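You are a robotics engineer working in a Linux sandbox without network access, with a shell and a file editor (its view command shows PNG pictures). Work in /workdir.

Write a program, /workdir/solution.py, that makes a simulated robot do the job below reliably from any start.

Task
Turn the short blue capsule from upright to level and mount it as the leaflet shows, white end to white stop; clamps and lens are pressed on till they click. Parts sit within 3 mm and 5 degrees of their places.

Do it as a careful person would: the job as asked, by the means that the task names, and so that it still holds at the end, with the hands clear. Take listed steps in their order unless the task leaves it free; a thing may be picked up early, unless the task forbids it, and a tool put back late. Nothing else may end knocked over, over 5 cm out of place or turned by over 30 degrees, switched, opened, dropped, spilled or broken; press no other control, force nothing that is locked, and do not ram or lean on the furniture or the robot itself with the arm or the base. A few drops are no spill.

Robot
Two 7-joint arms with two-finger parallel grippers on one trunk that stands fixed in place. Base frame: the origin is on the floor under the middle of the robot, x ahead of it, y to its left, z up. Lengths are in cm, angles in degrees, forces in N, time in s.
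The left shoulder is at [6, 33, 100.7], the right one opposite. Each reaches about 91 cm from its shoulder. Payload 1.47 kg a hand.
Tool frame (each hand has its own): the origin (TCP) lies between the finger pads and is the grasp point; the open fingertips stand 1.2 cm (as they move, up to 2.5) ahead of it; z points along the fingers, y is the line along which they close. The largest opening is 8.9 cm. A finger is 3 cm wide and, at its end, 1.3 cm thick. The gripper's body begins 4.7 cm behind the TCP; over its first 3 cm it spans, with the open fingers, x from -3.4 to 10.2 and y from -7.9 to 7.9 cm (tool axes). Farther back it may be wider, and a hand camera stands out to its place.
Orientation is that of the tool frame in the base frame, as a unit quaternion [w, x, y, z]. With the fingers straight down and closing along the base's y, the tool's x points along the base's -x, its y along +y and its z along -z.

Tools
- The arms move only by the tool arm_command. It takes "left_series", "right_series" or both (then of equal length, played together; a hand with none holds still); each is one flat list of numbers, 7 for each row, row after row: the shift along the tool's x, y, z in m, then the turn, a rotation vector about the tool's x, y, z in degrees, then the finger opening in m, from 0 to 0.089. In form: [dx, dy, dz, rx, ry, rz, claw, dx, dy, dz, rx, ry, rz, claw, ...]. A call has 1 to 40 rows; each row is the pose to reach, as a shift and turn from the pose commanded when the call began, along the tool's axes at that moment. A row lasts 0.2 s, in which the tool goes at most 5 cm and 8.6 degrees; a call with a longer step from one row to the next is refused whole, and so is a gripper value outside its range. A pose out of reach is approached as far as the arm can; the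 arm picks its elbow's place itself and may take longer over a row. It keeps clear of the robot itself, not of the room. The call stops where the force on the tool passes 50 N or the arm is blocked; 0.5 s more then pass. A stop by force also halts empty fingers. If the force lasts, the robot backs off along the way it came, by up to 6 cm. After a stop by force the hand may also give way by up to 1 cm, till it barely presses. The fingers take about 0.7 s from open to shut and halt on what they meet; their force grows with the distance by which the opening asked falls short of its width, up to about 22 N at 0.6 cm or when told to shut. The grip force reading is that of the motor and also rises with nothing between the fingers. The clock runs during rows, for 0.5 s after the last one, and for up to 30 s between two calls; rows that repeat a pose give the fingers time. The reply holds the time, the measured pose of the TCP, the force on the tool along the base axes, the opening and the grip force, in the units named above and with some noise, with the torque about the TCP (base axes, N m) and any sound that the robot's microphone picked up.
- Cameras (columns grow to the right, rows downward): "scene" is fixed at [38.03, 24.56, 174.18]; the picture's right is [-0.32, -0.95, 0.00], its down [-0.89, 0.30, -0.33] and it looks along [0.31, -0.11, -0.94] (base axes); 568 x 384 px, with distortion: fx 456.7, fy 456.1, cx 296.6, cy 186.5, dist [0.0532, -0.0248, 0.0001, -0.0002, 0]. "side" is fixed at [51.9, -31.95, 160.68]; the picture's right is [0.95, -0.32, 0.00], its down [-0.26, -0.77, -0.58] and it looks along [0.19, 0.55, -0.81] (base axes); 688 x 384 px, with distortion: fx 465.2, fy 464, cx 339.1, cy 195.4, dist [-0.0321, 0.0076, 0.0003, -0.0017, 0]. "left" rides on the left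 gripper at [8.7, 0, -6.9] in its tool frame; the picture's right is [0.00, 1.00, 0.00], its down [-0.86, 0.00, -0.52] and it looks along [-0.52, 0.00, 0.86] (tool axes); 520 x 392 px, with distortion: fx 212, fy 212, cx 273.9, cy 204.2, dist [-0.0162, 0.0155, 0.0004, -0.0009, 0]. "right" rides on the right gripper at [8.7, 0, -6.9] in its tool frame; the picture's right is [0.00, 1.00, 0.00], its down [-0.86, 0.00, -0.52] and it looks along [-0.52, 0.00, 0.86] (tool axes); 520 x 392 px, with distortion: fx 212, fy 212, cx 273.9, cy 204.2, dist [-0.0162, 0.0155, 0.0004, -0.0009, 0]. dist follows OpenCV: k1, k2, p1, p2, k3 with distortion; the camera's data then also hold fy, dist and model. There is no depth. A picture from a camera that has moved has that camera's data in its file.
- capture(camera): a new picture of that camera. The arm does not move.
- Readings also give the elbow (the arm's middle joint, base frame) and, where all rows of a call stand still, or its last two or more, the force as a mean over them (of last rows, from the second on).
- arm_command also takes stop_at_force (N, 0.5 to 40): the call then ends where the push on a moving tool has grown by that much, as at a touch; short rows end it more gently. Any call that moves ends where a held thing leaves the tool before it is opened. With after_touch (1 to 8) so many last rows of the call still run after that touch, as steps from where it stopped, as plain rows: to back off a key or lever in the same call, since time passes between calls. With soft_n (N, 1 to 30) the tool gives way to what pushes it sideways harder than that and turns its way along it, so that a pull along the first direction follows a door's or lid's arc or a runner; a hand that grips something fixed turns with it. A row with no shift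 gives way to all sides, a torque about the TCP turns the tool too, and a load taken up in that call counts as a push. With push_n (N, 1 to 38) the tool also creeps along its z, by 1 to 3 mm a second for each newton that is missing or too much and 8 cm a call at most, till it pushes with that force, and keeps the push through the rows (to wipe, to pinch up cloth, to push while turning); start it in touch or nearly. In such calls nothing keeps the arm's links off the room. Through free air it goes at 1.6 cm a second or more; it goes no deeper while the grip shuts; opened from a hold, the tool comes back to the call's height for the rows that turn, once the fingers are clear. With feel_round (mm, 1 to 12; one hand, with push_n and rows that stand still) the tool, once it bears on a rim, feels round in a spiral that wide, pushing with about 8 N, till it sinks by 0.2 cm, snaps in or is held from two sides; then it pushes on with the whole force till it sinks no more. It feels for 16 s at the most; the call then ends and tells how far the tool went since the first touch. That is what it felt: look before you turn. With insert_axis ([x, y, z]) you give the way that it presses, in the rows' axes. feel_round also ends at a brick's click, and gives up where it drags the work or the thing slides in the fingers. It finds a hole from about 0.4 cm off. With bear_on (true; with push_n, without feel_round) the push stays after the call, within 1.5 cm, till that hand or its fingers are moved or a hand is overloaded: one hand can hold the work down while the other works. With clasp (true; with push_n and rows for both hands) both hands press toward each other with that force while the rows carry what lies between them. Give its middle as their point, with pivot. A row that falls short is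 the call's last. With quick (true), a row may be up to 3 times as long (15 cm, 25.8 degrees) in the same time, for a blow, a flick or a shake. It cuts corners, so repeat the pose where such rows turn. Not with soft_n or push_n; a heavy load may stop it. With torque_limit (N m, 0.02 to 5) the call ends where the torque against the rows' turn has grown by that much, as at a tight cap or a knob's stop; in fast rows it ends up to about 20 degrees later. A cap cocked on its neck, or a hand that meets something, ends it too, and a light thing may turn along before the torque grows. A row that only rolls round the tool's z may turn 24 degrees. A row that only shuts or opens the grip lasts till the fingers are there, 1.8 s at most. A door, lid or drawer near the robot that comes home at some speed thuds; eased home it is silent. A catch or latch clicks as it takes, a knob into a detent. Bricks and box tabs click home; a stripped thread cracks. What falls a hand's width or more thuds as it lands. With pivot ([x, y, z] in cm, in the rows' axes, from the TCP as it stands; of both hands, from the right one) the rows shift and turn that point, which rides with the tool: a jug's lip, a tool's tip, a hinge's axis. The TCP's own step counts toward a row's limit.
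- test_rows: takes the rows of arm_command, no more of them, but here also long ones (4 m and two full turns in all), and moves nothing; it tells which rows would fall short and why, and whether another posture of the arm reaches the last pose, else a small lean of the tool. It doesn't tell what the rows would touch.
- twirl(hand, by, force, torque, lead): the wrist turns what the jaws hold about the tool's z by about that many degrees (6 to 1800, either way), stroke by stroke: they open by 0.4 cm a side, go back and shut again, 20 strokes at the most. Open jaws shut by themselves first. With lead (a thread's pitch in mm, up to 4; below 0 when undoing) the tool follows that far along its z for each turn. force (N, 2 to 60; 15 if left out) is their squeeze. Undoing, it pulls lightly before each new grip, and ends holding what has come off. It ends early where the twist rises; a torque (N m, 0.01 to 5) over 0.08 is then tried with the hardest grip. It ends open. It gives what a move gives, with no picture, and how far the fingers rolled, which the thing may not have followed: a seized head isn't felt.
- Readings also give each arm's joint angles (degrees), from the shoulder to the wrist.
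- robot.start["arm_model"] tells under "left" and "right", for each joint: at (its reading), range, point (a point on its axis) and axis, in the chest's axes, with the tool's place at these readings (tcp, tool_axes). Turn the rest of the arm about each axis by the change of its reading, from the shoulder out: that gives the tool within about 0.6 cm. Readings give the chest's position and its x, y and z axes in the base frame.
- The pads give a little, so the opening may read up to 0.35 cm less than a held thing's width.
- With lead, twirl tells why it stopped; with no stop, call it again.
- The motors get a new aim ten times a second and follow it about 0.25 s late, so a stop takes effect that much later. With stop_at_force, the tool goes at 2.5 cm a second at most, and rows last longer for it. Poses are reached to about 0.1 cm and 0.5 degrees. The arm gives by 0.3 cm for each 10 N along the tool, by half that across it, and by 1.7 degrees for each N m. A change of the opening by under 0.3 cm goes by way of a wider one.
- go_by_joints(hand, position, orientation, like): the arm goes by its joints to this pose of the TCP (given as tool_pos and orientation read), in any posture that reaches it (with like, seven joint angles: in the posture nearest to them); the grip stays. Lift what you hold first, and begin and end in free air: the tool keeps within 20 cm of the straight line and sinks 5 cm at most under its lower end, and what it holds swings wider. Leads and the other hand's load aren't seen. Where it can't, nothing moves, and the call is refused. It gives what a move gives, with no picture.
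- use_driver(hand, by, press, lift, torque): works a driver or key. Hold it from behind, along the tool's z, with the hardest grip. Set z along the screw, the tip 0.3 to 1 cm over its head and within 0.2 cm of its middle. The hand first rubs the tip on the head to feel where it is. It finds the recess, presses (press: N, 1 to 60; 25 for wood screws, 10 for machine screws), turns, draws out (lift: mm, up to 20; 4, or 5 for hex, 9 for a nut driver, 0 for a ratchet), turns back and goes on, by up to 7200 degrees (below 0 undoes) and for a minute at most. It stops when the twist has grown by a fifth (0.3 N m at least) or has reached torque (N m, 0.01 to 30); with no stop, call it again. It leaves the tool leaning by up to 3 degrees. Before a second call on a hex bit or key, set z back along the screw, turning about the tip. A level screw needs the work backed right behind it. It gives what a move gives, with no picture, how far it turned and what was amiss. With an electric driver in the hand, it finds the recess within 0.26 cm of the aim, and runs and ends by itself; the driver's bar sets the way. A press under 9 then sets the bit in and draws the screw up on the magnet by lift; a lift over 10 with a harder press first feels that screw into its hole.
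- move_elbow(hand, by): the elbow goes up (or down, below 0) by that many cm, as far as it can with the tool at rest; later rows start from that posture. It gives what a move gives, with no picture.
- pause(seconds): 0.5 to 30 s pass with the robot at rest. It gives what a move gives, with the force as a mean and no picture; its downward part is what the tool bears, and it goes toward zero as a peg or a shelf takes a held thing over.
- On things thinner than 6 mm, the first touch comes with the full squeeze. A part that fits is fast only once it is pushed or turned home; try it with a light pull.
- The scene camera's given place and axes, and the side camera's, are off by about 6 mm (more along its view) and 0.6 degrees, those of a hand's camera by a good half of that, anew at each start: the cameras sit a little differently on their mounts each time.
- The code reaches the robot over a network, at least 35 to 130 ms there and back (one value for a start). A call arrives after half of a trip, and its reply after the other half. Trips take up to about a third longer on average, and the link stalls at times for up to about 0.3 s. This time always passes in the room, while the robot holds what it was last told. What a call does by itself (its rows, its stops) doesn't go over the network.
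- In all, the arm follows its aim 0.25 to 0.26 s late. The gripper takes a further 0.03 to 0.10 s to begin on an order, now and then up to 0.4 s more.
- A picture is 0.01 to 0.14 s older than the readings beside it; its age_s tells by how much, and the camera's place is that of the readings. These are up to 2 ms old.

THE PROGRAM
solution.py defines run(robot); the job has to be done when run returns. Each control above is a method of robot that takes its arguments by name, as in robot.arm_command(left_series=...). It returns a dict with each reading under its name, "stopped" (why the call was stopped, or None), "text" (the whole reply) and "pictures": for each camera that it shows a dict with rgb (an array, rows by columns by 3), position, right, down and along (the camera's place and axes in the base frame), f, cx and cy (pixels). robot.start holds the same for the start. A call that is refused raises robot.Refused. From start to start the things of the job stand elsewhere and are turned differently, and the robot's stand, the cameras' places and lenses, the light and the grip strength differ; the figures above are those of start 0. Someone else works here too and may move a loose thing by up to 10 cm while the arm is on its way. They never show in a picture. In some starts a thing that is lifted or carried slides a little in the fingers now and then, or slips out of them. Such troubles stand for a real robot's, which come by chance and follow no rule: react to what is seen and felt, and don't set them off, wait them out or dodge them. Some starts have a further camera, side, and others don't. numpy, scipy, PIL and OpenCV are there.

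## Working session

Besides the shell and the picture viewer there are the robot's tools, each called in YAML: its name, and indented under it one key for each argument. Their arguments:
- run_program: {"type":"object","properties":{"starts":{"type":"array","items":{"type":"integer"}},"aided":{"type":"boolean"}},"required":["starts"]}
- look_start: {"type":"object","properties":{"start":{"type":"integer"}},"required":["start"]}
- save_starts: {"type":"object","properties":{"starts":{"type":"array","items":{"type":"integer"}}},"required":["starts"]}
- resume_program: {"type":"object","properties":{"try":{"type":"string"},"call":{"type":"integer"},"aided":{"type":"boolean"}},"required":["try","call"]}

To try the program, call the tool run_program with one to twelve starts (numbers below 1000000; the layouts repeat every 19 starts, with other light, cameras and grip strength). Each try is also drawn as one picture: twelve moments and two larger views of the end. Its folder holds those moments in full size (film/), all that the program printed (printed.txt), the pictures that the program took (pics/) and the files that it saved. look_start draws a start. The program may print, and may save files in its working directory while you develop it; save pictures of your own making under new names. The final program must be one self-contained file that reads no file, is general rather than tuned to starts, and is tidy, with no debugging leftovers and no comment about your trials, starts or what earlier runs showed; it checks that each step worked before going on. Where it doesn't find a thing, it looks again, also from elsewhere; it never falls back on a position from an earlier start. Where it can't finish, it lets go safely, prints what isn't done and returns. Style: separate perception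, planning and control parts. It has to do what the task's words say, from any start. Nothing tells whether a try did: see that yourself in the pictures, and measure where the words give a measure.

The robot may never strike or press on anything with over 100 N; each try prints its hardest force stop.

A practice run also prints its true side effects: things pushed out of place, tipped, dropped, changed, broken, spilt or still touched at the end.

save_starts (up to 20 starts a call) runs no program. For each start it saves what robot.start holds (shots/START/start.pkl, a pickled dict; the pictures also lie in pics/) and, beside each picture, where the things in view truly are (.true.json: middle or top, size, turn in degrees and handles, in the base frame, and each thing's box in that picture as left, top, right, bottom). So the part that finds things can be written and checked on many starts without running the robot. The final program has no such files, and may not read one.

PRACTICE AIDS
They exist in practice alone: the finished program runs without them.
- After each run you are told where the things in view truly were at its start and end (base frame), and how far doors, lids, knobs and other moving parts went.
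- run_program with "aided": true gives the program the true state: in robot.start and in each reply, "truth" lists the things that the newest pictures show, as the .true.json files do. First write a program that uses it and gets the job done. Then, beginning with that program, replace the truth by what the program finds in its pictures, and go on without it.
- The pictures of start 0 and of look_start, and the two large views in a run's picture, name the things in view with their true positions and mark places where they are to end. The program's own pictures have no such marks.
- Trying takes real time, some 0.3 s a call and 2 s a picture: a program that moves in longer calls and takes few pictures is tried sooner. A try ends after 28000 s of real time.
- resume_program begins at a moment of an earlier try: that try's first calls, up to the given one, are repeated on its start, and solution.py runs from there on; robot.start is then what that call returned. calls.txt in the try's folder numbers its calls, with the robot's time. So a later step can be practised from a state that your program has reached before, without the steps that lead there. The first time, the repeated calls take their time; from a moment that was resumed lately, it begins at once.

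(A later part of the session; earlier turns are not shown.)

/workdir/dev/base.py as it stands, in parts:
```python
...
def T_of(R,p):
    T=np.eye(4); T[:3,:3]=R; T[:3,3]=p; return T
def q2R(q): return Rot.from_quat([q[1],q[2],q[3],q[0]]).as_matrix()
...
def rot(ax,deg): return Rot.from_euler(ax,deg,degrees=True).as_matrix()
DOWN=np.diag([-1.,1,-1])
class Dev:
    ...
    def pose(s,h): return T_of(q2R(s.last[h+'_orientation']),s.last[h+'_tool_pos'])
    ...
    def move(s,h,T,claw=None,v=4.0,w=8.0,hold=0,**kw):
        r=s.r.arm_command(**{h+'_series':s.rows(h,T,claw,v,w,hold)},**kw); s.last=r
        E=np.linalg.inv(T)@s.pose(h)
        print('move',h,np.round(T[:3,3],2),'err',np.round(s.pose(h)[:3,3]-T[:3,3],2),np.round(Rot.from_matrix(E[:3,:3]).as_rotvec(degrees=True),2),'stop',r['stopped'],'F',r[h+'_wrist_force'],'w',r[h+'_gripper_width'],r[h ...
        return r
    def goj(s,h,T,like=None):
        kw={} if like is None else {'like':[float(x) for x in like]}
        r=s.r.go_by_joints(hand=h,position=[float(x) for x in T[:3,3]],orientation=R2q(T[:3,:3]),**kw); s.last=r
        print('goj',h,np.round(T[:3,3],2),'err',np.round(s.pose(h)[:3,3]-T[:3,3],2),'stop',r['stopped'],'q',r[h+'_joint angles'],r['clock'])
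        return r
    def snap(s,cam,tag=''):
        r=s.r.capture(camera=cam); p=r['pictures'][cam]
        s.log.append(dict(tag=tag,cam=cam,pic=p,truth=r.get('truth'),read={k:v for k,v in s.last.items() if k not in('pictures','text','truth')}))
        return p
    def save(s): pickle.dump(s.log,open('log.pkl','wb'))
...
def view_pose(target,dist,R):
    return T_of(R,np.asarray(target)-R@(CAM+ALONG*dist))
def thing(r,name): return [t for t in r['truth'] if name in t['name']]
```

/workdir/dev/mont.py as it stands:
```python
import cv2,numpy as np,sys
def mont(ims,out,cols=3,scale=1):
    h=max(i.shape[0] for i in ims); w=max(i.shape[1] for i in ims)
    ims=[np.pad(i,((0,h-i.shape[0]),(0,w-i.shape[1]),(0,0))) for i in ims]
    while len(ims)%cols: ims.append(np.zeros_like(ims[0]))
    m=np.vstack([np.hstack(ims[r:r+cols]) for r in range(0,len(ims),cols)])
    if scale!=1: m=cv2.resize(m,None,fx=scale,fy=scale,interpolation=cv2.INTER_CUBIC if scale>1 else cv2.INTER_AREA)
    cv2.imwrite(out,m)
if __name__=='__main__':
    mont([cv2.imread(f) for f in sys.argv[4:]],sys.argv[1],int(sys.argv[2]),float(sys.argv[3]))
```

```bash
cd /workdir/dev; cat > kin0.py <<'E'
def Rz(a):
    c,s=np.cos(a),np.sin(a); R=np.zeros(np.shape(a)+(3,3)); R[...,0,0]=c;R[...,0,1]=-s;R[...,1,0]=s;R[...,1,1]=c;R[...,2,2]=1; return R
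def Ry(a):
    c,s=np.cos(a),np.sin(a); R=np.zeros(np.shape(a)+(3,3)); R[...,0,0]=c;R[...,0,2]=s;R[...,2,0]=-s;R[...,2,2]=c;R[...,1,1]=1; return R
UA=np.array([5.25,0,29.3]); FA=np.array([-7.75,0,34.25]); HA=np.array([-7.6,0,24.68]); R0=np.diag([-1.,-1,1])
LIM=np.array([[-175.0, 175.0], [-116.0, 118.0], [-175.0, 175.0], [-3.0, 181.0], [-175.0, 175.0], [-95.0, 178.0], [-175.0, 175.0]])
SH={'left':np.array([6,33,100.7]),'right':np.array([6,-33,100.7])}
SG={'left':np.array([-1,1,-1,1,-1,1,-1.]),'right':np.ones(7)}
def fk(h,q):
    q=np.radians(np.asarray(q,float)*SG[h])
    R3=Rz(q[...,0])@Ry(q[...,1])@Rz(q[...,2]); E=SH[h]+R3@UA
    R4=R3@Ry(q[...,3]); W=E+R4@FA
    R6=R4@Rz(q[...,4])@Ry(q[...,5]); P=W+R6@HA
    return E,W,P,R6@Rz(q[...,6])@R0,R4,R6
def ik(h,T,step=1.0):
    q7=np.radians(np.arange(-175,175.1,step))
    R6=T[:3,:3]@R0@Rz(-q7); d=T[:3,3]-R6@HA-SH[h]
    a,b=np.linalg.norm(UA),np.linalg.norm(FA)
    c=((d**2).sum(1)-a*a-b*b)/(2*a*b); ok=np.abs(c)<1
    q7,R6,d,c=q7[ok],R6[ok],d[ok],c[ok]
    q4=np.arctan2(UA[0],UA[2])-np.arctan2(FA[0],FA[2])+np.arccos(c)
    d4=Ry(-q4)@UA+FA; d6=np.einsum('nji,nj->ni',R6,d)
    r=np.hypot(d6[:,0],d6[:,2]); c=d4[:,2]/r; ok=np.abs(c)<1
    q7,R6,q4,d4,d6,c=[x[ok] for x in(q7,R6,q4,d4,d6,c)]
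    out=[]
    for s6 in(1,-1):
        q6=-np.arctan2(d6[:,0],d6[:,2])+s6*np.arccos(c)
        v=np.einsum('nij,nj->ni',Ry(q6),d6)
        q5=np.arctan2(d4[:,1],d4[:,0])-np.arctan2(v[:,1],v[:,0])
        R3=R6@Ry(-q6)@Rz(-q5)@Ry(-q4)
        for s2 in(1,-1):
            q2=s2*np.arccos(np.clip(R3[:,2,2],-1,1))
            q1=np.arctan2(s2*R3[:,1,2],s2*R3[:,0,2]); q3=np.arctan2(s2*R3[:,2,1],-s2*R3[:,2,0])
            out.append(np.stack([q1,q2,q3,q4,q5,q6,q7],1))
    q=np.degrees(np.concatenate(out))*SG[h]; q=(q+170)%360-170; q[q>181]-=360
    q=np.where(q>LIM[:,1],q-360,q)
    return q[((q>=LIM[:,0])&(q<=LIM[:,1])).all(1)]
def best(h,T,near=None):
    q=ik(h,T)
    if not len(q): return None
    E,W,P,R,_,_=fk(h,q)
    m=np.minimum(q-LIM[:,0],LIM[:,1]-q)
    cost=-E[:,2]*0.5-W[:,2]*.3+(np.maximum(0,15-m)**2).sum(1)*0.1+np.maximum(0,45-q[:,3])*0.5
    if near is not None: cost+=np.abs(q-near).sum(1)*0.02
    return q[np.argmin(cost)]
E
cat > t.py <<'E'
exec(open('base.py').read()); exec(open('kin0.py').read())
np.set_printoptions(precision=1,suppress=True,linewidth=150)
L=pickle.load(open('../runs/003_start0/log.pkl','rb'))
for l in L[:9]:
    r=l['read']; q=np.array(r['left_joint angles']); E,W,P,R,_,_=fk('left',q)
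    T=T_of(q2R(r['left_orientation']),r['left_tool_pos'])
    print(np.round(P-r['left_tool_pos'],2).tolist(),np.round(E-r['left_elbow'],2).tolist(),np.round(Rot.from_matrix(R.T@T[:3,:3]).as_rotvec(degrees=True),2).tolist(), best('left',T), np.abs(fk('left',ik('left',T))[2]-T[:3,3]).max())
E
python3 t.py
cat > e2.py <<'E'
def run(robot):
    d=Dev(robot); s=robot.start
    b=thing(s,'bracket')[0]; c=thing(s,'blue')[0]; cl=thing(s,'clamp'); le=thing(s,'lens')[0]
    def go(h,T,up=98):
        Tu=d.pose(h)
        if Tu[2,3]<up-1: Tu[2,3]=up; d.move(h,Tu)
        Tu=T.copy(); Tu[2,3]=max(T[2,3],up)
        q=best(h,Tu,np.array(d.last[h+'_joint angles']))
        if q is None or best(h,T) is None: print('no ik'); return False
        print('want',np.round(q,1))
        try: d.goj(h,Tu,q)
        except robot.Refused as e: print('refused',e); return False
        d.move(h,T,hold=2); return True
    # look at the right gripper with the left
    go('right',T_of(rot('z',0)@DOWN,[45,-12,100]))
    R=rot('z',-90)@rot('y',-50)@DOWN
    go('left',view_pose([45,-12,113],35,R)); d.snap('left','grip')
    go('right',T_of(rot('z',90)@DOWN,[45,-12,100])); d.snap('left','grip')
    go('left',T_of(DOWN,[35,45,105]))
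    B=np.array(b['centre']); u=rot('z',b['yaw'])
    for off,dist,yaw,pit in [(0,20,0,0),(0,20,90,0),(0,20,180,0),(0,20,270,0),(0,19,45,-25),(0,19,135,-25),(4.5,15,90,-25),(-4.5,15,90,-25),(4.5,15,180,-20),(-4.5,15,0,-20),(4.5,16,0,25),(-4.5,16,180,25),(5,16,90,25),(-5,16,90,25)]:
        R=rot('z',yaw+b['yaw'])@rot('y',pit)@DOWN
        T=view_pose(B+u[:,0]*off,dist,R)
        if go('right',T): d.snap('right','br')
    d.save()
E
cat base.py kin0.py e2.py > ../solution.py
```

```text
[0.05, -0.06, -0.01] [0.16, 0.15, 0.05] [0.08, -0.07, -0.13] [ 26.2  32.1 -39.9  93.7  22.7  62.5 160. ] 6.394884621840902e-14
[0.04, 0.03, -0.06] [0.08, -0.03, -0.04] [0.03, 0.06, -0.02] [  -3.5   19.6    1.9   96.6   -9.7   57.3 -139. ] 8.526512829121202e-14
[-0.02, 0.13, -0.04] [0.07, -0.04, 0.02] [0.05, 0.05, -0.07] [  -2.9   19.6    1.3   96.4   -9.4   57.5 -139. ] 9.947598300641403e-14
[-0.17, 0.09, -0.03] [0.05, 0.06, -0.05] [0.1, -0.01, 0.1] [  1.3  41.9 -18.1  82.2  14.2  58.1 160. ] 8.526512829121202e-14
[0.04, 0.07, 0.05] [-0.07, 0.04, 0.07] [-0.11, -0.05, 0.08] [ -9.4  27.8  -2.8 113.2  14.8  20.  155. ] 9.237055564881302e-14
[-0.11, -0.05, 0.05] [0.19, -0.0, -0.08] [-0.02, -0.08, -0.06] [  20.3   41.9    1.3   67.7   -1.3   70.5 -158. ] 8.704148513061227e-14
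[-0.06, -0.03, -0.02] [-0.17, -0.09, -0.11] [0.05, -0.02, -0.18] [  20.6   32.3    2.2   95.1  -10.9   39.2 -150. ] 8.704148513061227e-14
[-0.01, -0.01, 0.07] [-0.12, 0.05, -0.09] [0.05, 0.01, 0.06] [ 16.8  37.5  -0.3  83.8   7.8  50.8 140. ] 7.105427357601002e-14
[0.07, -0.0, -0.06] [0.07, 0.09, -0.38] [-0.05, -0.0, 0.04] [  20.8   34.4    2.    74.4   -6.1   62.3 -152. ] 9.059419880941277e-14
```

run_program:
  starts: [13]
  aided: true

```text
start 13: the program ran to its end; ended at 94 s after 50 calls; force stops 0; side effects: none; picture: runs/004_start13/film.png
truly, at the start (base frame, cm): capsule bracket middle [63.0, -9.2, 76.6], turned -107.0 degrees; short blue capsule middle [66.1, -32.4, 82.5], turned 158.0 degrees; black strap clamp middle [73.5, 20.0, 77.5], turned -129.0 degrees; black strap clamp middle [59.0, 13.3, 77.5], turned -72.0 degrees; orange lens middle [81.3, 18.8, 75.1], turned -56.0 degrees
truly, at the end (base frame, cm): capsule bracket middle [63.0, -9.2, 76.6], turned -107.0 degrees; short blue capsule middle [66.1, -32.4, 82.5], turned 158.0 degrees; black strap clamp middle [73.5, 20.0, 77.5], turned -129.0 degrees; black strap clamp middle [59.0, 13.3, 77.5], turned -72.0 degrees; orange lens middle [81.3, 18.8, 75.1], turned -56.0 degrees; leaflet middle [87.2, -8.8, 87.3], turned -99.0 degrees
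11.54  98.  ] err [ 0.09 -0.07 -0.04] stop None q [39.0, 30.0, -30.7, 77.2, -154.5, -53.7, -24.3] 60.7
move right [ 58.6  -11.54  84.6 ] err [-0.08  0.05  0.11] [ 0.26 -0.07  0.33] stop None F [-0.9, 0.7, -0.5] w 8.89 0.1 q [34.0, 34.0, -22.1, 92.0, -150.2, -34.0, -31.3] []
move right [ 58.52 -11.49  98.  ] err [-0.06 -0.19  0.09] [ 0.02 -0.01  0.11] stop None F [-0.1, -0.2, -0.4] w 8.89 0.1 q [39.2, 29.2, -30.2, 78.1, -155.5, -53.0, -23.1] []
want [  51.6   44.2  -49.6   63.1 -159.7  -63.2   29. ]
goj right [ 60.09 -13.02  98.  ] err [-0.   -0.14  0.05] stop None q [52.2, 44.5, -50.8, 63.3, -158.8, -63.2, 28.6] 66.0
move right [ 60.09 -13.02  82.37] err [-0.02  0.26 -0.05] [ 0.09 -0.14 -0.05] stop None F [0.0, 0.0, 0.9] w 8.89 0.0 q [56.3, 52.0, -49.4, 80.4, -150.6, -42.8, 25.2] []
move right [ 60.07 -12.76  98.  ] err [ 0.02 -0.22 -0.09] [-0. -0. -0.] stop None F [0.3, 0.1, -1.5] w 8.89 0.0 q [54.3, 46.4, -56.7, 63.6, -153.3, -64.2, 25.4] []
want [  54.    21.7  -25.9   95.9  -12.2   48.1 -125. ]
goj right [62.73 -4.41 98.  ] err [ 0.07 -0.08 -0.01] stop None q [51.3, 21.3, -22.9, 95.8, -13.6, 48.2, -124.5] 73.5
move right [62.73 -4.41 82.37] err [ 0.04 -0.08 -0.05] [ 0.03 -0.11  0.2 ] stop None F [0.6, -0.2, -0.4] w 8.89 0.1 q [50.4, 34.2, -22.5, 104.4, -14.4, 27.9, -117.7] []
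move right [62.77 -4.49 98.  ] err [-0.07  0.27  0.08] [-0.09  0.13  0.02] stop None F [0.2, -0.2, -0.8] w 8.89 0.0 q [49.5, 21.0, -20.4, 95.6, -15.1, 48.6, -123.0] []
want [ 33.1  15.1 -23.  100.7  27.7  58.5 105. ]
goj right [ 61.35 -14.61  98.  ] err [ 0.06 -0.01 -0.06] stop None q [33.7, 15.2, -23.7, 100.6, 27.6, 58.6, 105.2] 82.3
move right [ 61.35 -14.61  82.49] err [-0.05 -0.08  0.13] [-0.02 -0.09  0.1 ] stop None F [-0.5, -0.1, 0.2] w 8.89 0.1 q [30.1, 27.2, -17.7, 109.4, 40.4, 40.7, 91.8] []
move right [ 61.3  -14.69  98.  ] err [-0.15  0.12 -0.17] [-0. -0.  0.] stop None F [0.0, 0.0, -0.8] w 8.89 0.1 q [32.3, 14.9, -22.1, 101.1, 27.6, 58.3, 105.2] []
no ik
want [ 32.2  12.1 -25.  105.7  33.6  56.8 -82. ]
goj right [ 60.74 -16.61  98.  ] err [-0.11 -0.   -0.1 ] stop None q [26.9, 11.7, -19.1, 105.7, 31.8, 56.3, -80.9] 90.2
move right [ 60.74 -16.61  82.58] err [0.09 0.15 0.14] [ 0.22  0.16 -0.03] stop None F [0.6, -0.8, 0.6] w 8.89 0.1 q [25.8, 25.2, -16.1, 112.7, 47.8, 40.5, -97.7] []
move right [ 60.83 -16.46  98.  ] err [ 0.13  0.04 -0.04] [-0.16  0.02 -0.03] stop None F [-1.1, -1.0, -0.6] w 8.89 0.2 q [27.2, 12.0, -19.6, 105.3, 32.6, 56.3, -81.3] []
no ik
no ik
no ik
```

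```bash
cd /workdir; python3 -c "
import cv2,sys,pickle
sys.path.insert(0,'dev')
from mont import mont
L=pickle.load(open('runs/004_start13/log.pkl','rb'))
print(len(L)); print(L[-1]['truth'])
g=lambda x:(255*(x[...,::-1]/255.)**0.6).astype('uint8')
mont([g(l['pic']['rgb']) for l in L[:2]],'m1.png',2,1.4)
mont([g(l['pic']['rgb'])[:330,70:470] for l in L[2:]],'m2.png',4,1)
"
```

```text
12
[{'name': 'capsule bracket', 'centre': [63.0, -9.2, 76.6], 'size': [21.0, 11.0, 5.2], 'yaw': -107.0, 'tilt': 0, 'foot_top_z': [74.0, 79.2]}, {'name': 'short blue capsule', 'centre': [66.1, -32.4, 82.5], 'size': [17.0, 5.6, 5.2], 'yaw': 158.0, 'tilt': 90, 'foot_top_z': [74.0, 91.0]}, {'name': 'black strap clamp', 'centre': [73.5, 20.0, 77.5], 'size': [1.6, 7.8, 7.1], 'yaw': -129.0, 'tilt': 0, 'foot_top_z': [74.0, 81.1]}, {'name': 'black strap clamp', 'centre': [59.0, 13.3, 77.5], 'size': [1.6, 7.8, 7.1], 'yaw': -72.0, 'tilt': 0, 'foot_top_z': [74.0, 81.1]}, {'name': 'orange lens', 'centre': [81.3, 18.8, 75.1], 'size': [2.2, 2.2, 2.2], 'yaw': -56.0, 'tilt': 0, 'foot_top_z': [74.0, 76.1]}, {'name': 'leaflet', 'centre': [87.2, -8.8, 87.3], 'size': [42.0, 19.3, 26.5], 'yaw': -99.0, 'tilt': 0, 'foot_top_z': [74.0, 100.5]}]
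```

View /workdir/m1.png

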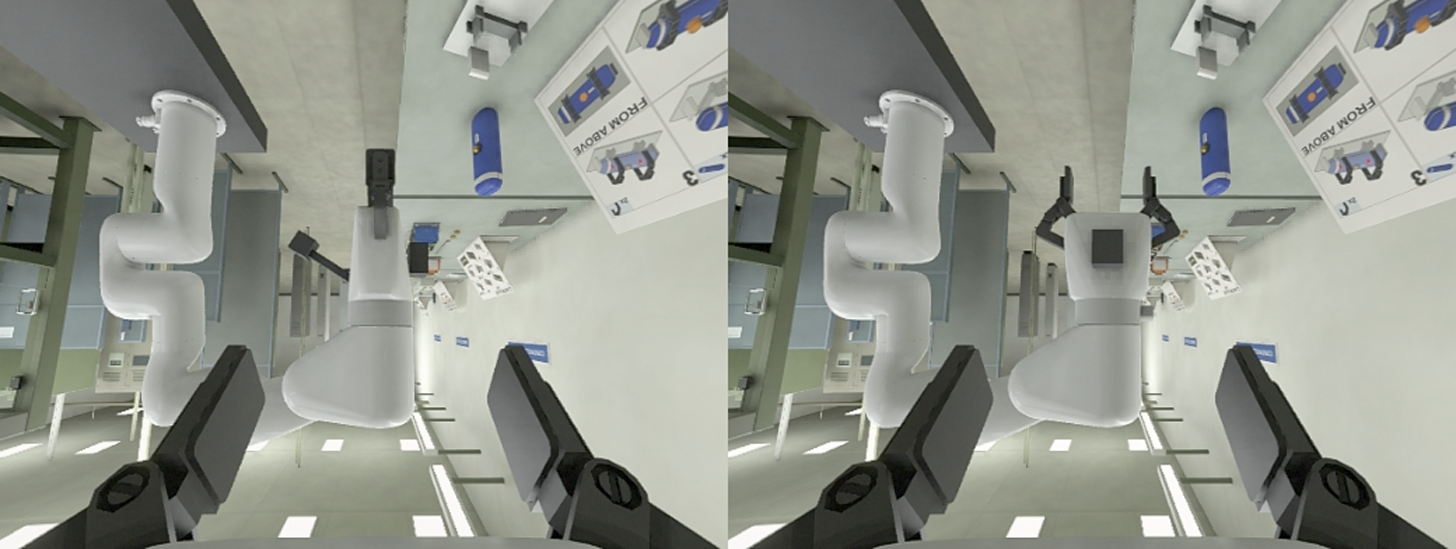

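View /workdir/m2.png

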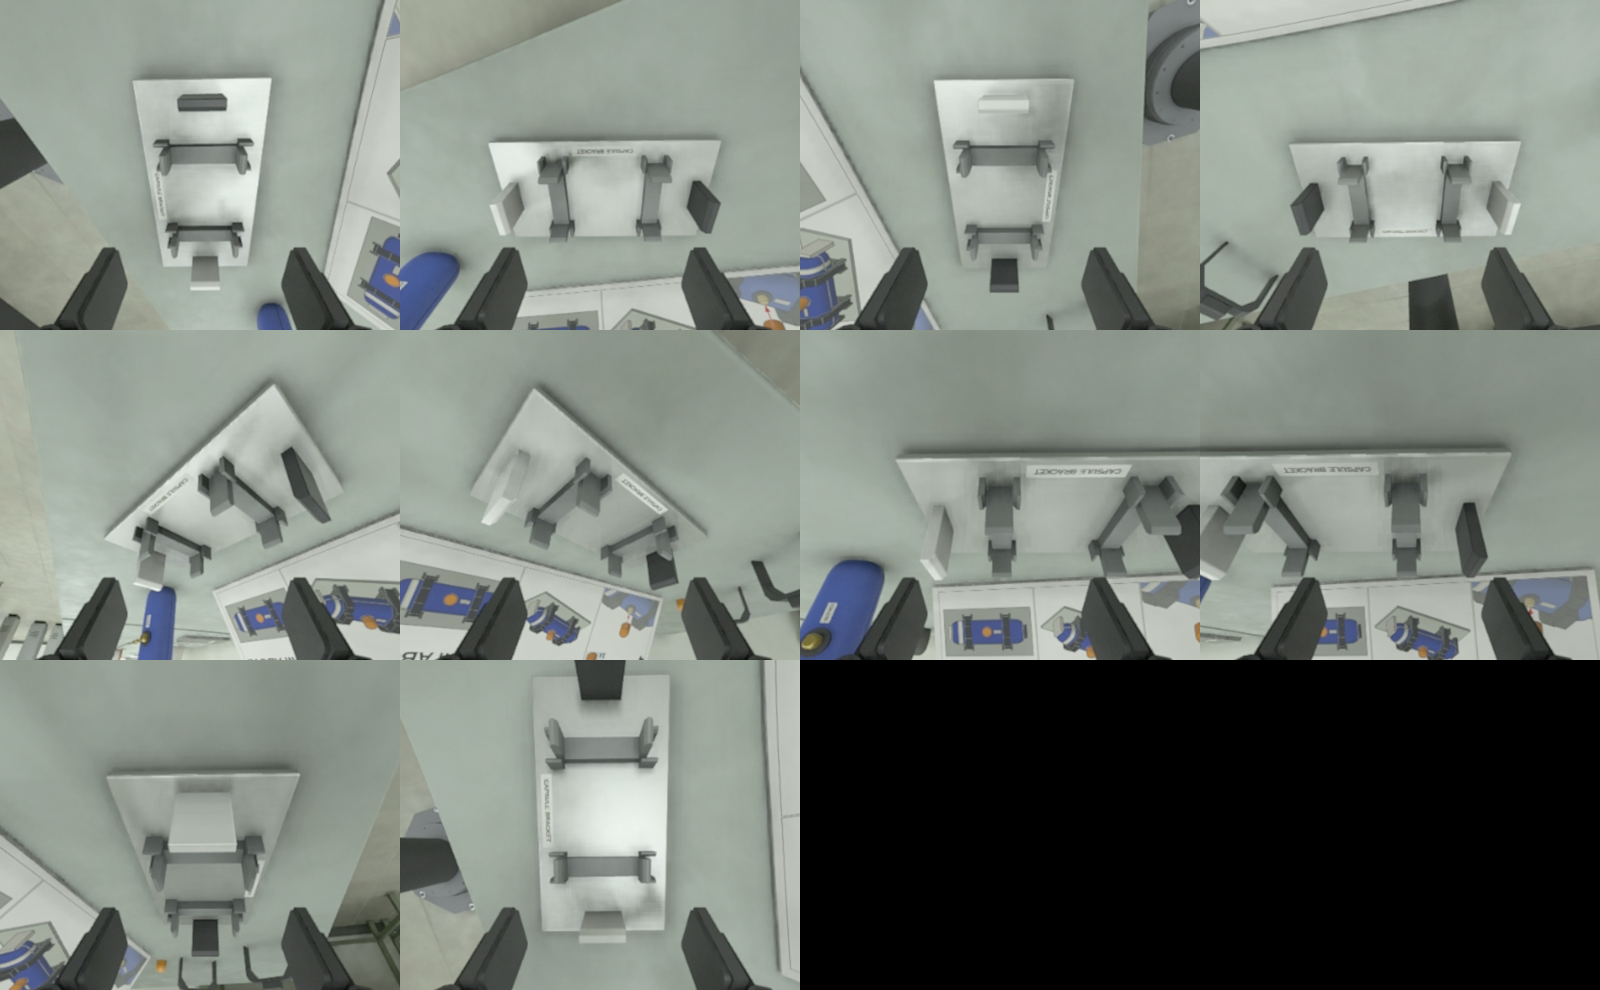

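```bash
cd /workdir/dev; cat >> kin0.py <<'E'
def go(d,h,T,up=98):
    Tu=d.pose(h)
    if Tu[2,3]<up-1: Tu[2,3]=up; d.move(h,Tu)
    Tu=T.copy(); Tu[2,3]=max(T[2,3],up)
    q=best(h,Tu,np.array(d.last[h+'_joint angles']))
    if q is None or best(h,T) is None: print('no ik'); return False
    try: d.goj(h,Tu,q)
    except d.r.Refused as e: print('refused',e); return False
    d.move(h,T,hold=2); return True
E
cat > e3.py <<'E'
def run(robot):
    d=Dev(robot); s=robot.start
    b=thing(s,'bracket')[0]; c=thing(s,'blue')[0]; cl=thing(s,'clamp'); le=thing(s,'lens')[0]
    k=min(cl,key=lambda t:t['centre'][0]); B=np.array(k['centre'])
    for dz,dist,yaw,pit in [(2,16,0,0),(2,16,90,0),(2,16,90,25),(2,15,45,-15),(2,15,0,-25),(2,15,90,-25),(2,15,135,-25),(1,15,180,-28),(1,15,0,-28)]:
        R=rot('z',yaw+k['yaw'])@rot('y',pit)@DOWN
        if go(d,'left',view_pose(B+[0,0,dz],dist,R),92): d.snap('left','clamp')
    go(d,'left',T_of(DOWN,[35,45,105]))
    B=np.array(c['centre'])
    for dz,dist,yaw,pit,flip in [(8.5,16,180,0,0),(8.5,16,90,0,0),(8.5,16,180,25,0),(3,19,180,-40,0),(3,19,135,-40,0),(3,19,90,-40,0),(3,19,240,-40,0),(0,17,180,-85,1),(0,17,120,-80,1),(0,17,90,-80,1)]:
        R=rot('z',yaw+c['yaw'])@rot('y',pit)@DOWN@rot('z',180*flip)
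        if go(d,'right',view_pose(B+[0,0,dz],dist,R),103): d.snap('right','caps')
    B=np.array(le['centre'])
    for dist,yaw,pit in [(15,0,0),(15,90,0),(14,30,-25),(15,0,25)]:
        R=rot('z',yaw)@rot('y',pit)@DOWN
        if go(d,'right',view_pose(B,dist,R),103): d.snap('right','lens')
    T=d.pose('right'); T[2,3]=100; d.move('right',T)
    for w in (0.089,0.07,0.056,0.04,0.022,0.016,0.0):
        d.move('right',T,claw=w,hold=4); d.snap('right','finger')
    d.save()
E
cat base.py kin0.py e3.py > ../solution.py
```

```text
(no output)
```

run_program:
  starts: [7]
  aided: true

```text
start 7: the program ran to its end; ended at 156 s after 101 calls; force stops 0; side effects: none; picture: runs/005_start7/film.png
truly, at the start (base frame, cm): capsule bracket middle [68.5, 2.1, 76.6], turned -85.0 degrees; short blue capsule middle [62.4, -23.1, 82.5], turned -162.0 degrees; black strap clamp middle [59.2, 31.8, 77.5], turned -105.0 degrees; black strap clamp middle [65.9, 17.2, 77.5], turned -87.0 degrees; orange lens middle [55.0, -7.6, 75.1], turned -177.0 degrees
truly, at the end (base frame, cm): capsule bracket middle [68.5, 2.1, 76.6], turned -85.0 degrees; short blue capsule middle [62.4, -23.1, 82.5], turned -162.0 degrees; black strap clamp middle [66.6, 32.4, 77.5], turned -104.0 degrees; black strap clamp middle [65.9, 17.2, 77.5], turned -87.0 degrees; orange lens middle [55.0, -7.6, 75.1], turned -177.0 degrees; leaflet middle [91.8, 7.4, 87.3], turned -82.0 degrees
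 0.0] w 8.91 0.0 q [40.5, 29.0, -15.0, 106.3, 10.3, 46.0, -159.9] []
move right [ 55.71  -7.66 103.  ] err [0.51 0.04 0.14] [-0.  0. -0.] stop None F [0.4, -0.8, 0.6] w 8.91 0.0 q [38.5, 17.2, -14.1, 85.0, 4.4, 78.3, -155.9] []
goj right [ 55.    -6.67 103.  ] err [-0.01  0.02  0.07] stop None q [39.0, 15.8, -12.7, 87.0, 3.3, 77.5, 116.0] 133.2
move right [55.   -6.67 81.03] err [-0.24  0.01 -0.3 ] [-0.16 -0.16 -0.  ] stop None F [0.3, -0.3, -0.1] w 8.91 0.0 q [37.6, 27.9, -10.3, 107.5, 7.1, 45.2, 113.4] []
move right [ 54.76  -6.66 103.  ] err [0.33 0.13 0.08] [0. 0. 0.] stop None F [-0.2, 0.4, 0.1] w 8.91 0.1 q [37.9, 16.0, -11.5, 86.4, 3.4, 77.9, 116.1] []
goj right [ 54.28  -8.02 103.  ] err [-0.17 -0.05  0.05] stop None q [126.1, 19.9, -105.7, 119.1, 31.7, 44.6, 155.1] 139.7
move right [54.28 -8.02 80.31] err [-0.04 -0.03  0.14] [-0.17  0.09 -0.11] stop None F [0.0, -0.1, 1.1] w 8.91 0.1 q [72.0, 27.2, -40.1, 127.1, 67.5, 14.5, 125.0] []
move right [ 54.24  -8.05 103.  ] err [ 0.   -0.16 -0.02] [ 0.18 -0.09  0.19] stop None F [0.7, 0.0, -0.3] w 8.91 0.0 q [127.1, 18.8, -106.2, 119.6, 30.5, 43.6, 155.8] []
no ik
move right [ 54.24  -8.21 100.  ] err [ 0.03  0.39 -0.04] [-0.16 -0.02 -0.19] stop None F [0.9, 0.2, -0.7] w 8.91 0.0 q [124.2, 16.6, -101.0, 122.7, 29.8, 38.2, 156.2] []
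move right [ 54.24  -8.21 100.  ] err [-0.02 -0.2  -0.13] [-0.16 -0.02 -0.19] stop None F [0.1, 0.1, -0.6] w 8.91 0.0 q [125.1, 16.8, -102.3, 123.3, 30.3, 38.1, 155.4] []
move right [ 54.24  -8.21 100.  ] err [-0.11  0.19  0.05] [ 0.19 -0.07  0.21] stop None F [-0.1, 0.1, 0.1] w 7.04 0.1 q [124.5, 17.1, -101.6, 122.9, 30.2, 38.3, 156.2] []
move right [ 54.24  -8.21 100.  ] err [ 0.14 -0.11 -0.07] [ 0.19 -0.07  0.21] stop None F [0.2, 0.1, 0.8] w 5.6 0.1 q [124.1, 16.8, -101.4, 123.0, 30.1, 38.1, 155.9] []
move right [ 54.24  -8.21 100.  ] err [ 0.07 -0.06 -0.02] [-0.1  -0.13 -0.09] stop None F [-0.7, 0.2, -0.2] w 3.99 0.0 q [124.8, 16.8, -102.1, 123.0, 30.3, 38.4, 155.3] []
move right [ 54.24  -8.21 100.  ] err [ 0.15  0.03 -0.12] [-0.16 -0.02 -0.19] stop None F [0.9, 0.0, 0.0] w 2.2 0.2 q [124.4, 16.7, -101.6, 123.0, 30.2, 38.2, 155.5] []
move right [ 54.24  -8.21 100.  ] err [-0.05  0.02  0.22] [-0.11  0.2   0.28] stop None F [-0.1, 0.0, -0.2] w 1.61 0.0 q [124.9, 17.3, -102.3, 122.8, 30.6, 39.1, 155.9] []
move right [ 54.24  -8.21 100.  ] err [-0.06  0.01 -0.09] [-0.05 -0.11 -0.36] stop None F [-0.1, 0.3, 0.2] w 0.0 22.8 q [124.8, 17.1, -102.0, 123.2, 30.6, 38.1, 155.2] []
```

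```bash
cd /workdir; python3 -c "
import cv2,sys,pickle
sys.path.insert(0,'dev')
from mont import mont
L=pickle.load(open('runs/005_start7/log.pkl','rb'))
print([(i,l['tag']) for i,l in enumerate(L)]); print([[t['centre'] for t in l['truth'] if 'clamp' in t['name']] for l in L[:3]])
g=lambda x:(255*(x[...,::-1]/255.)**0.6).astype('uint8')
mont([g(l['pic']['rgb'])[:,70:470] for l in L if l['tag']=='caps'],'m1.png',4,1)
"
```

```text
[(0, 'clamp'), (1, 'clamp'), (2, 'clamp'), (3, 'clamp'), (4, 'clamp'), (5, 'clamp'), (6, 'clamp'), (7, 'clamp'), (8, 'clamp'), (9, 'caps'), (10, 'caps'), (11, 'caps'), (12, 'caps'), (13, 'caps'), (14, 'caps'), (15, 'caps'), (16, 'caps'), (17, 'caps'), (18, 'lens'), (19, 'lens'), (20, 'lens'), (21, 'finger'), (22, 'finger'), (23, 'finger'), (24, 'finger'), (25, 'finger'), (26, 'finger'), (27, 'finger')]
[[[66.6, 32.4, 77.5], [65.9, 17.2, 77.5]], [[66.6, 32.4, 77.5], [65.9, 17.2, 77.5]], [[66.6, 32.4, 77.5], [65.9, 17.2, 77.5]]]
```

View /workdir/m1.png

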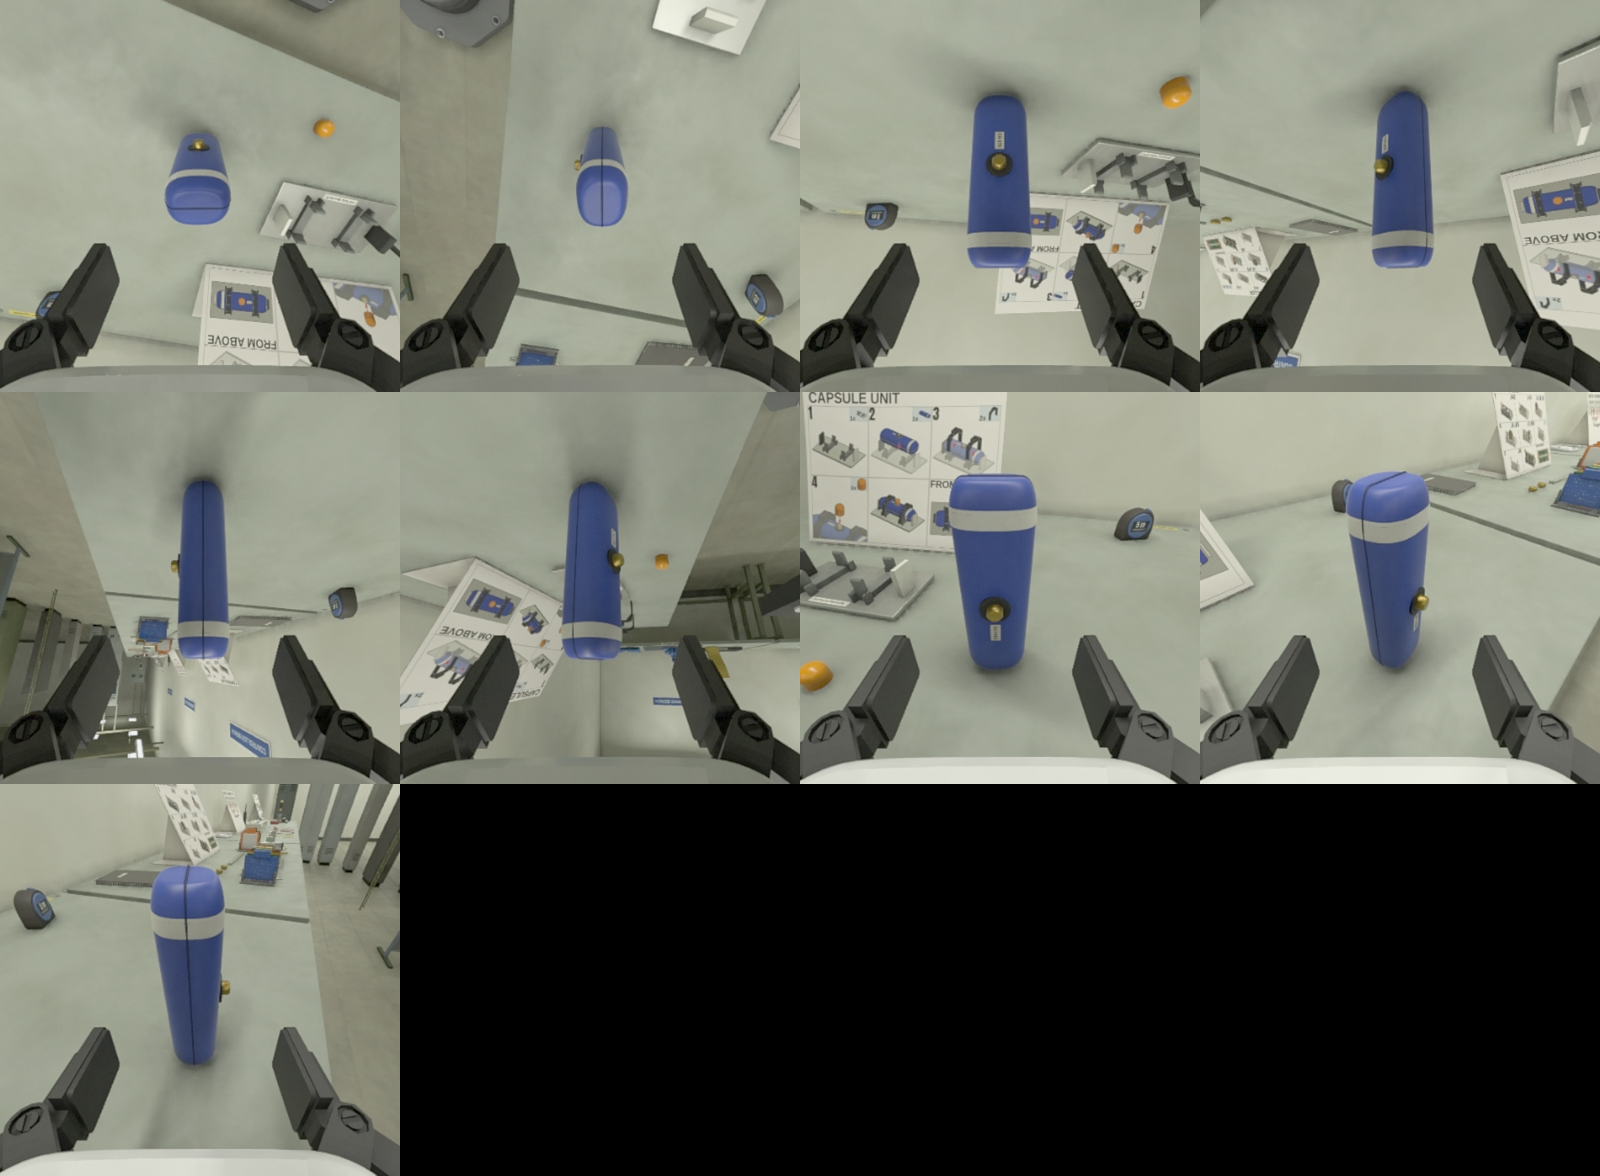

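```bash
cd /workdir/dev; cat > t.py <<'E'
exec(open('base.py').read()); exec(open('kin0.py').read())
np.set_printoptions(precision=3,suppress=True,linewidth=170)
for run in ['003_start0','004_start13','005_start7']:
  L=pickle.load(open(f'../runs/{run}/log.pkl','rb')); rows=[]
  for l in L:
    h=l['cam']
    if h not in SH: continue
    r=l['read']; p=l['pic']; q=np.array(r[h+'_joint angles']); E,W,P,R,_,_=fk(h,q)
    C=T_of(np.array([p['right'],p['down'],p['along']]).T,p['position'])
    T=T_of(q2R(r[h+'_orientation']),r[h+'_tool_pos']); F=T_of(R,P)
    a=np.linalg.inv(T)@C; b=np.linalg.inv(F)@C
    N=np.array([[0,1,0],[-0.8555,0,-.5179],[-.5179,0,.8555]]).T
    rows.append(np.r_[a[:3,3],b[:3,3],Rot.from_matrix(a[:3,:3]@N.T).as_rotvec(degrees=True),Rot.from_matrix(b[:3,:3]@N.T).as_rotvec(degrees=True),T[:3,3]-P])
  rows=np.array(rows); print(run); print(rows.mean(0)); print(rows.std(0))
print(rows[-7:])
for s in range(19):
    d=pickle.load(open(f'../shots/{s}/start.pkl','rb'))
    print(s,[(c,p['f'],p['cx'],p['cy'],p['rgb'].shape[:2]) for c,p in d['pictures'].items() if c in SH], np.array(d['pictures']['right']['along']),np.array(d['pictures']['right']['position'])-d['right_tool_pos'],d['right_orientation'])
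E
python3 t.py
```

```text
003_start0
[ 8.823  0.031 -6.88   8.816  0.017 -6.889  0.006  0.041  0.03   0.028  0.03   0.012  0.019 -0.02   0.007]
[0.08  0.091 0.059 0.05  0.073 0.055 0.085 0.057 0.068 0.081 0.057 0.071 0.076 0.062 0.046]
004_start13
[ 8.747 -0.049 -6.916  8.73  -0.017 -6.907 -0.013  0.059  0.023  0.002  0.063  0.023  0.051 -0.02   0.005]
[0.105 0.09  0.1   0.082 0.068 0.096 0.106 0.09  0.057 0.092 0.066 0.049 0.056 0.06  0.054]
005_start7
[ 8.706  0.063 -6.87   8.7    0.048 -6.888  0.013  0.027  0.004  0.012  0.063  0.004  0.008 -0.014  0.011]
[0.115 0.111 0.105 0.097 0.087 0.077 0.098 0.081 0.072 0.054 0.061 0.071 0.083 0.075 0.071]
[[ 8.573  0.243 -6.792  8.616  0.092 -6.816  0.029 -0.111  0.002 -0.06   0.012 -0.023  0.021 -0.145 -0.019]
 [ 8.794  0.002 -6.696  8.849  0.093 -6.776 -0.009  0.011  0.012  0.021  0.076 -0.006 -0.12   0.036  0.036]
 [ 8.817 -0.012 -6.828  8.804 -0.033 -6.872 -0.083 -0.037  0.054 -0.013  0.009  0.07   0.008 -0.032  0.037]
 [ 8.807  0.128 -6.98   8.795  0.094 -6.942  0.056  0.032 -0.181  0.094 -0.005 -0.008  0.058 -0.042 -0.023]
 [ 8.735  0.086 -6.934  8.659  0.026 -6.882 -0.018 -0.067 -0.028 -0.058  0.015 -0.044  0.102 -0.001 -0.03 ]
 [ 8.727  0.176 -6.719  8.626  0.112 -6.81   0.057 -0.005 -0.019  0.063  0.018 -0.117  0.071 -0.018  0.121]
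 [ 8.64   0.09  -6.81   8.685  0.086 -6.828  0.081  0.043  0.053 -0.016  0.18  -0.026 -0.057 -0.01  -0.029]]
0 [('right', 212.0, 273.9, 204.2, (392, 520)), ('left', 212.0, 273.9, 204.2, (392, 520))] [ 0.517 -0.001 -0.856] [-8.77 -0.23  6.72] [0.0, 0.0, 1.0, 0.0]
1 [('right', 212.0, 273.9, 204.2, (392, 520)), ('left', 212.0, 273.9, 204.2, (392, 520))] [ 0.517 -0.001 -0.856] [-8.5  -0.04  6.83] [0.0, 0.001, 1.0, 0.0]
2 [('right', 212.0, 273.9, 204.2, (392, 520)), ('left', 212.0, 273.9, 204.2, (392, 520))] [ 0.517  0.    -0.856] [-8.65 -0.09  6.86] [0.001, 0.0, 1.0, 0.0]
3 [('right', 212.0, 273.9, 204.2, (392, 520)), ('left', 212.0, 273.9, 204.2, (392, 520))] [ 0.516  0.    -0.857] [-8.83 -0.05  6.84] [-0.001, 0.001, 1.0, 0.0]
4 [('right', 212.0, 273.9, 204.2, (392, 520)), ('left', 212.0, 273.9, 204.2, (392, 520))] [ 0.518  0.001 -0.855] [-8.42 -0.13  6.83] [0.0, 0.001, 1.0, 0.0]
5 [('right', 212.0, 273.9, 204.2, (392, 520)), ('left', 212.0, 273.9, 204.2, (392, 520))] [ 0.517 -0.001 -0.856] [-8.75  0.1   6.87] [-0.001, 0.002, 1.0, 0.0]
6 [('right', 212.0, 273.9, 204.2, (392, 520)), ('left', 212.0, 273.9, 204.2, (392, 520))] [ 0.517  0.    -0.856] [-8.79  0.17  7.11] [0.0, 0.0, 1.0, 0.0]
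7 [('right', 212.0, 273.9, 204.2, (392, 520)), ('left', 212.0, 273.9, 204.2, (392, 520))] [ 0.517 -0.001 -0.856] [-8.68  0.08  6.73] [0.001, 0.001, 1.0, 0.0]
8 [('right', 212.0, 273.9, 204.2, (392, 520)), ('left', 212.0, 273.9, 204.2, (392, 520))] [ 0.518 -0.003 -0.855] [-8.51  0.07  6.76] [0.001, 0.0, 1.0, 0.0]
9 [('right', 212.0, 273.9, 204.2, (392, 520)), ('left', 212.0, 273.9, 204.2, (392, 520))] [ 0.518 -0.001 -0.856] [-8.67 -0.04  6.87] [0.0, 0.001, 1.0, 0.001]
10 [('right', 212.0, 273.9, 204.2, (392, 520)), ('left', 212.0, 273.9, 204.2, (392, 520))] [ 0.518 -0.001 -0.856] [-8.54 -0.07  6.86] [0.0, -0.001, 1.0, 0.0]
11 [('right', 212.0, 273.9, 204.2, (392, 520)), ('left', 212.0, 273.9, 204.2, (392, 520))] [ 0.517 -0.002 -0.856] [-8.57 -0.06  6.86] [0.001, 0.0, 1.0, 0.0]
12 [('right', 212.0, 273.9, 204.2, (392, 520)), ('left', 212.0, 273.9, 204.2, (392, 520))] [ 0.516  0.001 -0.857] [-8.68  0.04  6.83] [0.0, 0.0, 1.0, 0.0]
13 [('right', 212.0, 273.9, 204.2, (392, 520)), ('left', 212.0, 273.9, 204.2, (392, 520))] [ 0.518 -0.001 -0.856] [-8.82  0.12  6.91] [0.0, 0.001, 1.0, -0.001]
14 [('right', 212.0, 273.9, 204.2, (392, 520)), ('left', 212.0, 273.9, 204.2, (392, 520))] [ 0.516  0.002 -0.856] [-8.68  0.07  6.81] [0.0, 0.0, 1.0, 0.0]
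15 [('right', 212.0, 273.9, 204.2, (392, 520)), ('left', 212.0, 273.9, 204.2, (392, 520))] [ 0.517 -0.    -0.856] [-8.86 -0.03  6.93] [-0.001, 0.0, 1.0, -0.001]
16 [('right', 212.0, 273.9, 204.2, (392, 520)), ('left', 212.0, 273.9, 204.2, (392, 520))] [ 0.517 -0.    -0.856] [-8.56 -0.08  6.83] [-0.001, 0.0, 1.0, 0.001]
17 [('right', 212.0, 273.9, 204.2, (392, 520)), ('left', 212.0, 273.9, 204.2, (392, 520))] [ 0.517 -0.001 -0.856] [-8.61 -0.18  6.87] [0.0, 0.002, 1.0, 0.0]
18 [('right', 212.0, 273.9, 204.2, (392, 520)), ('left', 212.0, 273.9, 204.2, (392, 520))] [ 0.517  0.001 -0.856] [-8.47  0.12  6.96] [0.0, 0.0, 1.0, 0.001]
```

```bash
cd /workdir; python3 -c "
import cv2,sys,pickle,numpy as np
sys.path.insert(0,'dev')
from mont import mont
L=pickle.load(open('runs/004_start13/log.pkl','rb'))
g=lambda x:(255*(np.clip(x[...,::-1]/200.,0,1))**0.6).astype('uint8')
I=[g(l['pic']['rgb']) for l in L]
mont([I[8][130:260,180:310],I[8][130:260,350:480],I[9][130:260,70:200],I[10][160:290,205:335],I[6][110:240,250:380],I[11][30:160,210:340]],'m1.png',3,4)
"
```

```text
(no output)
```

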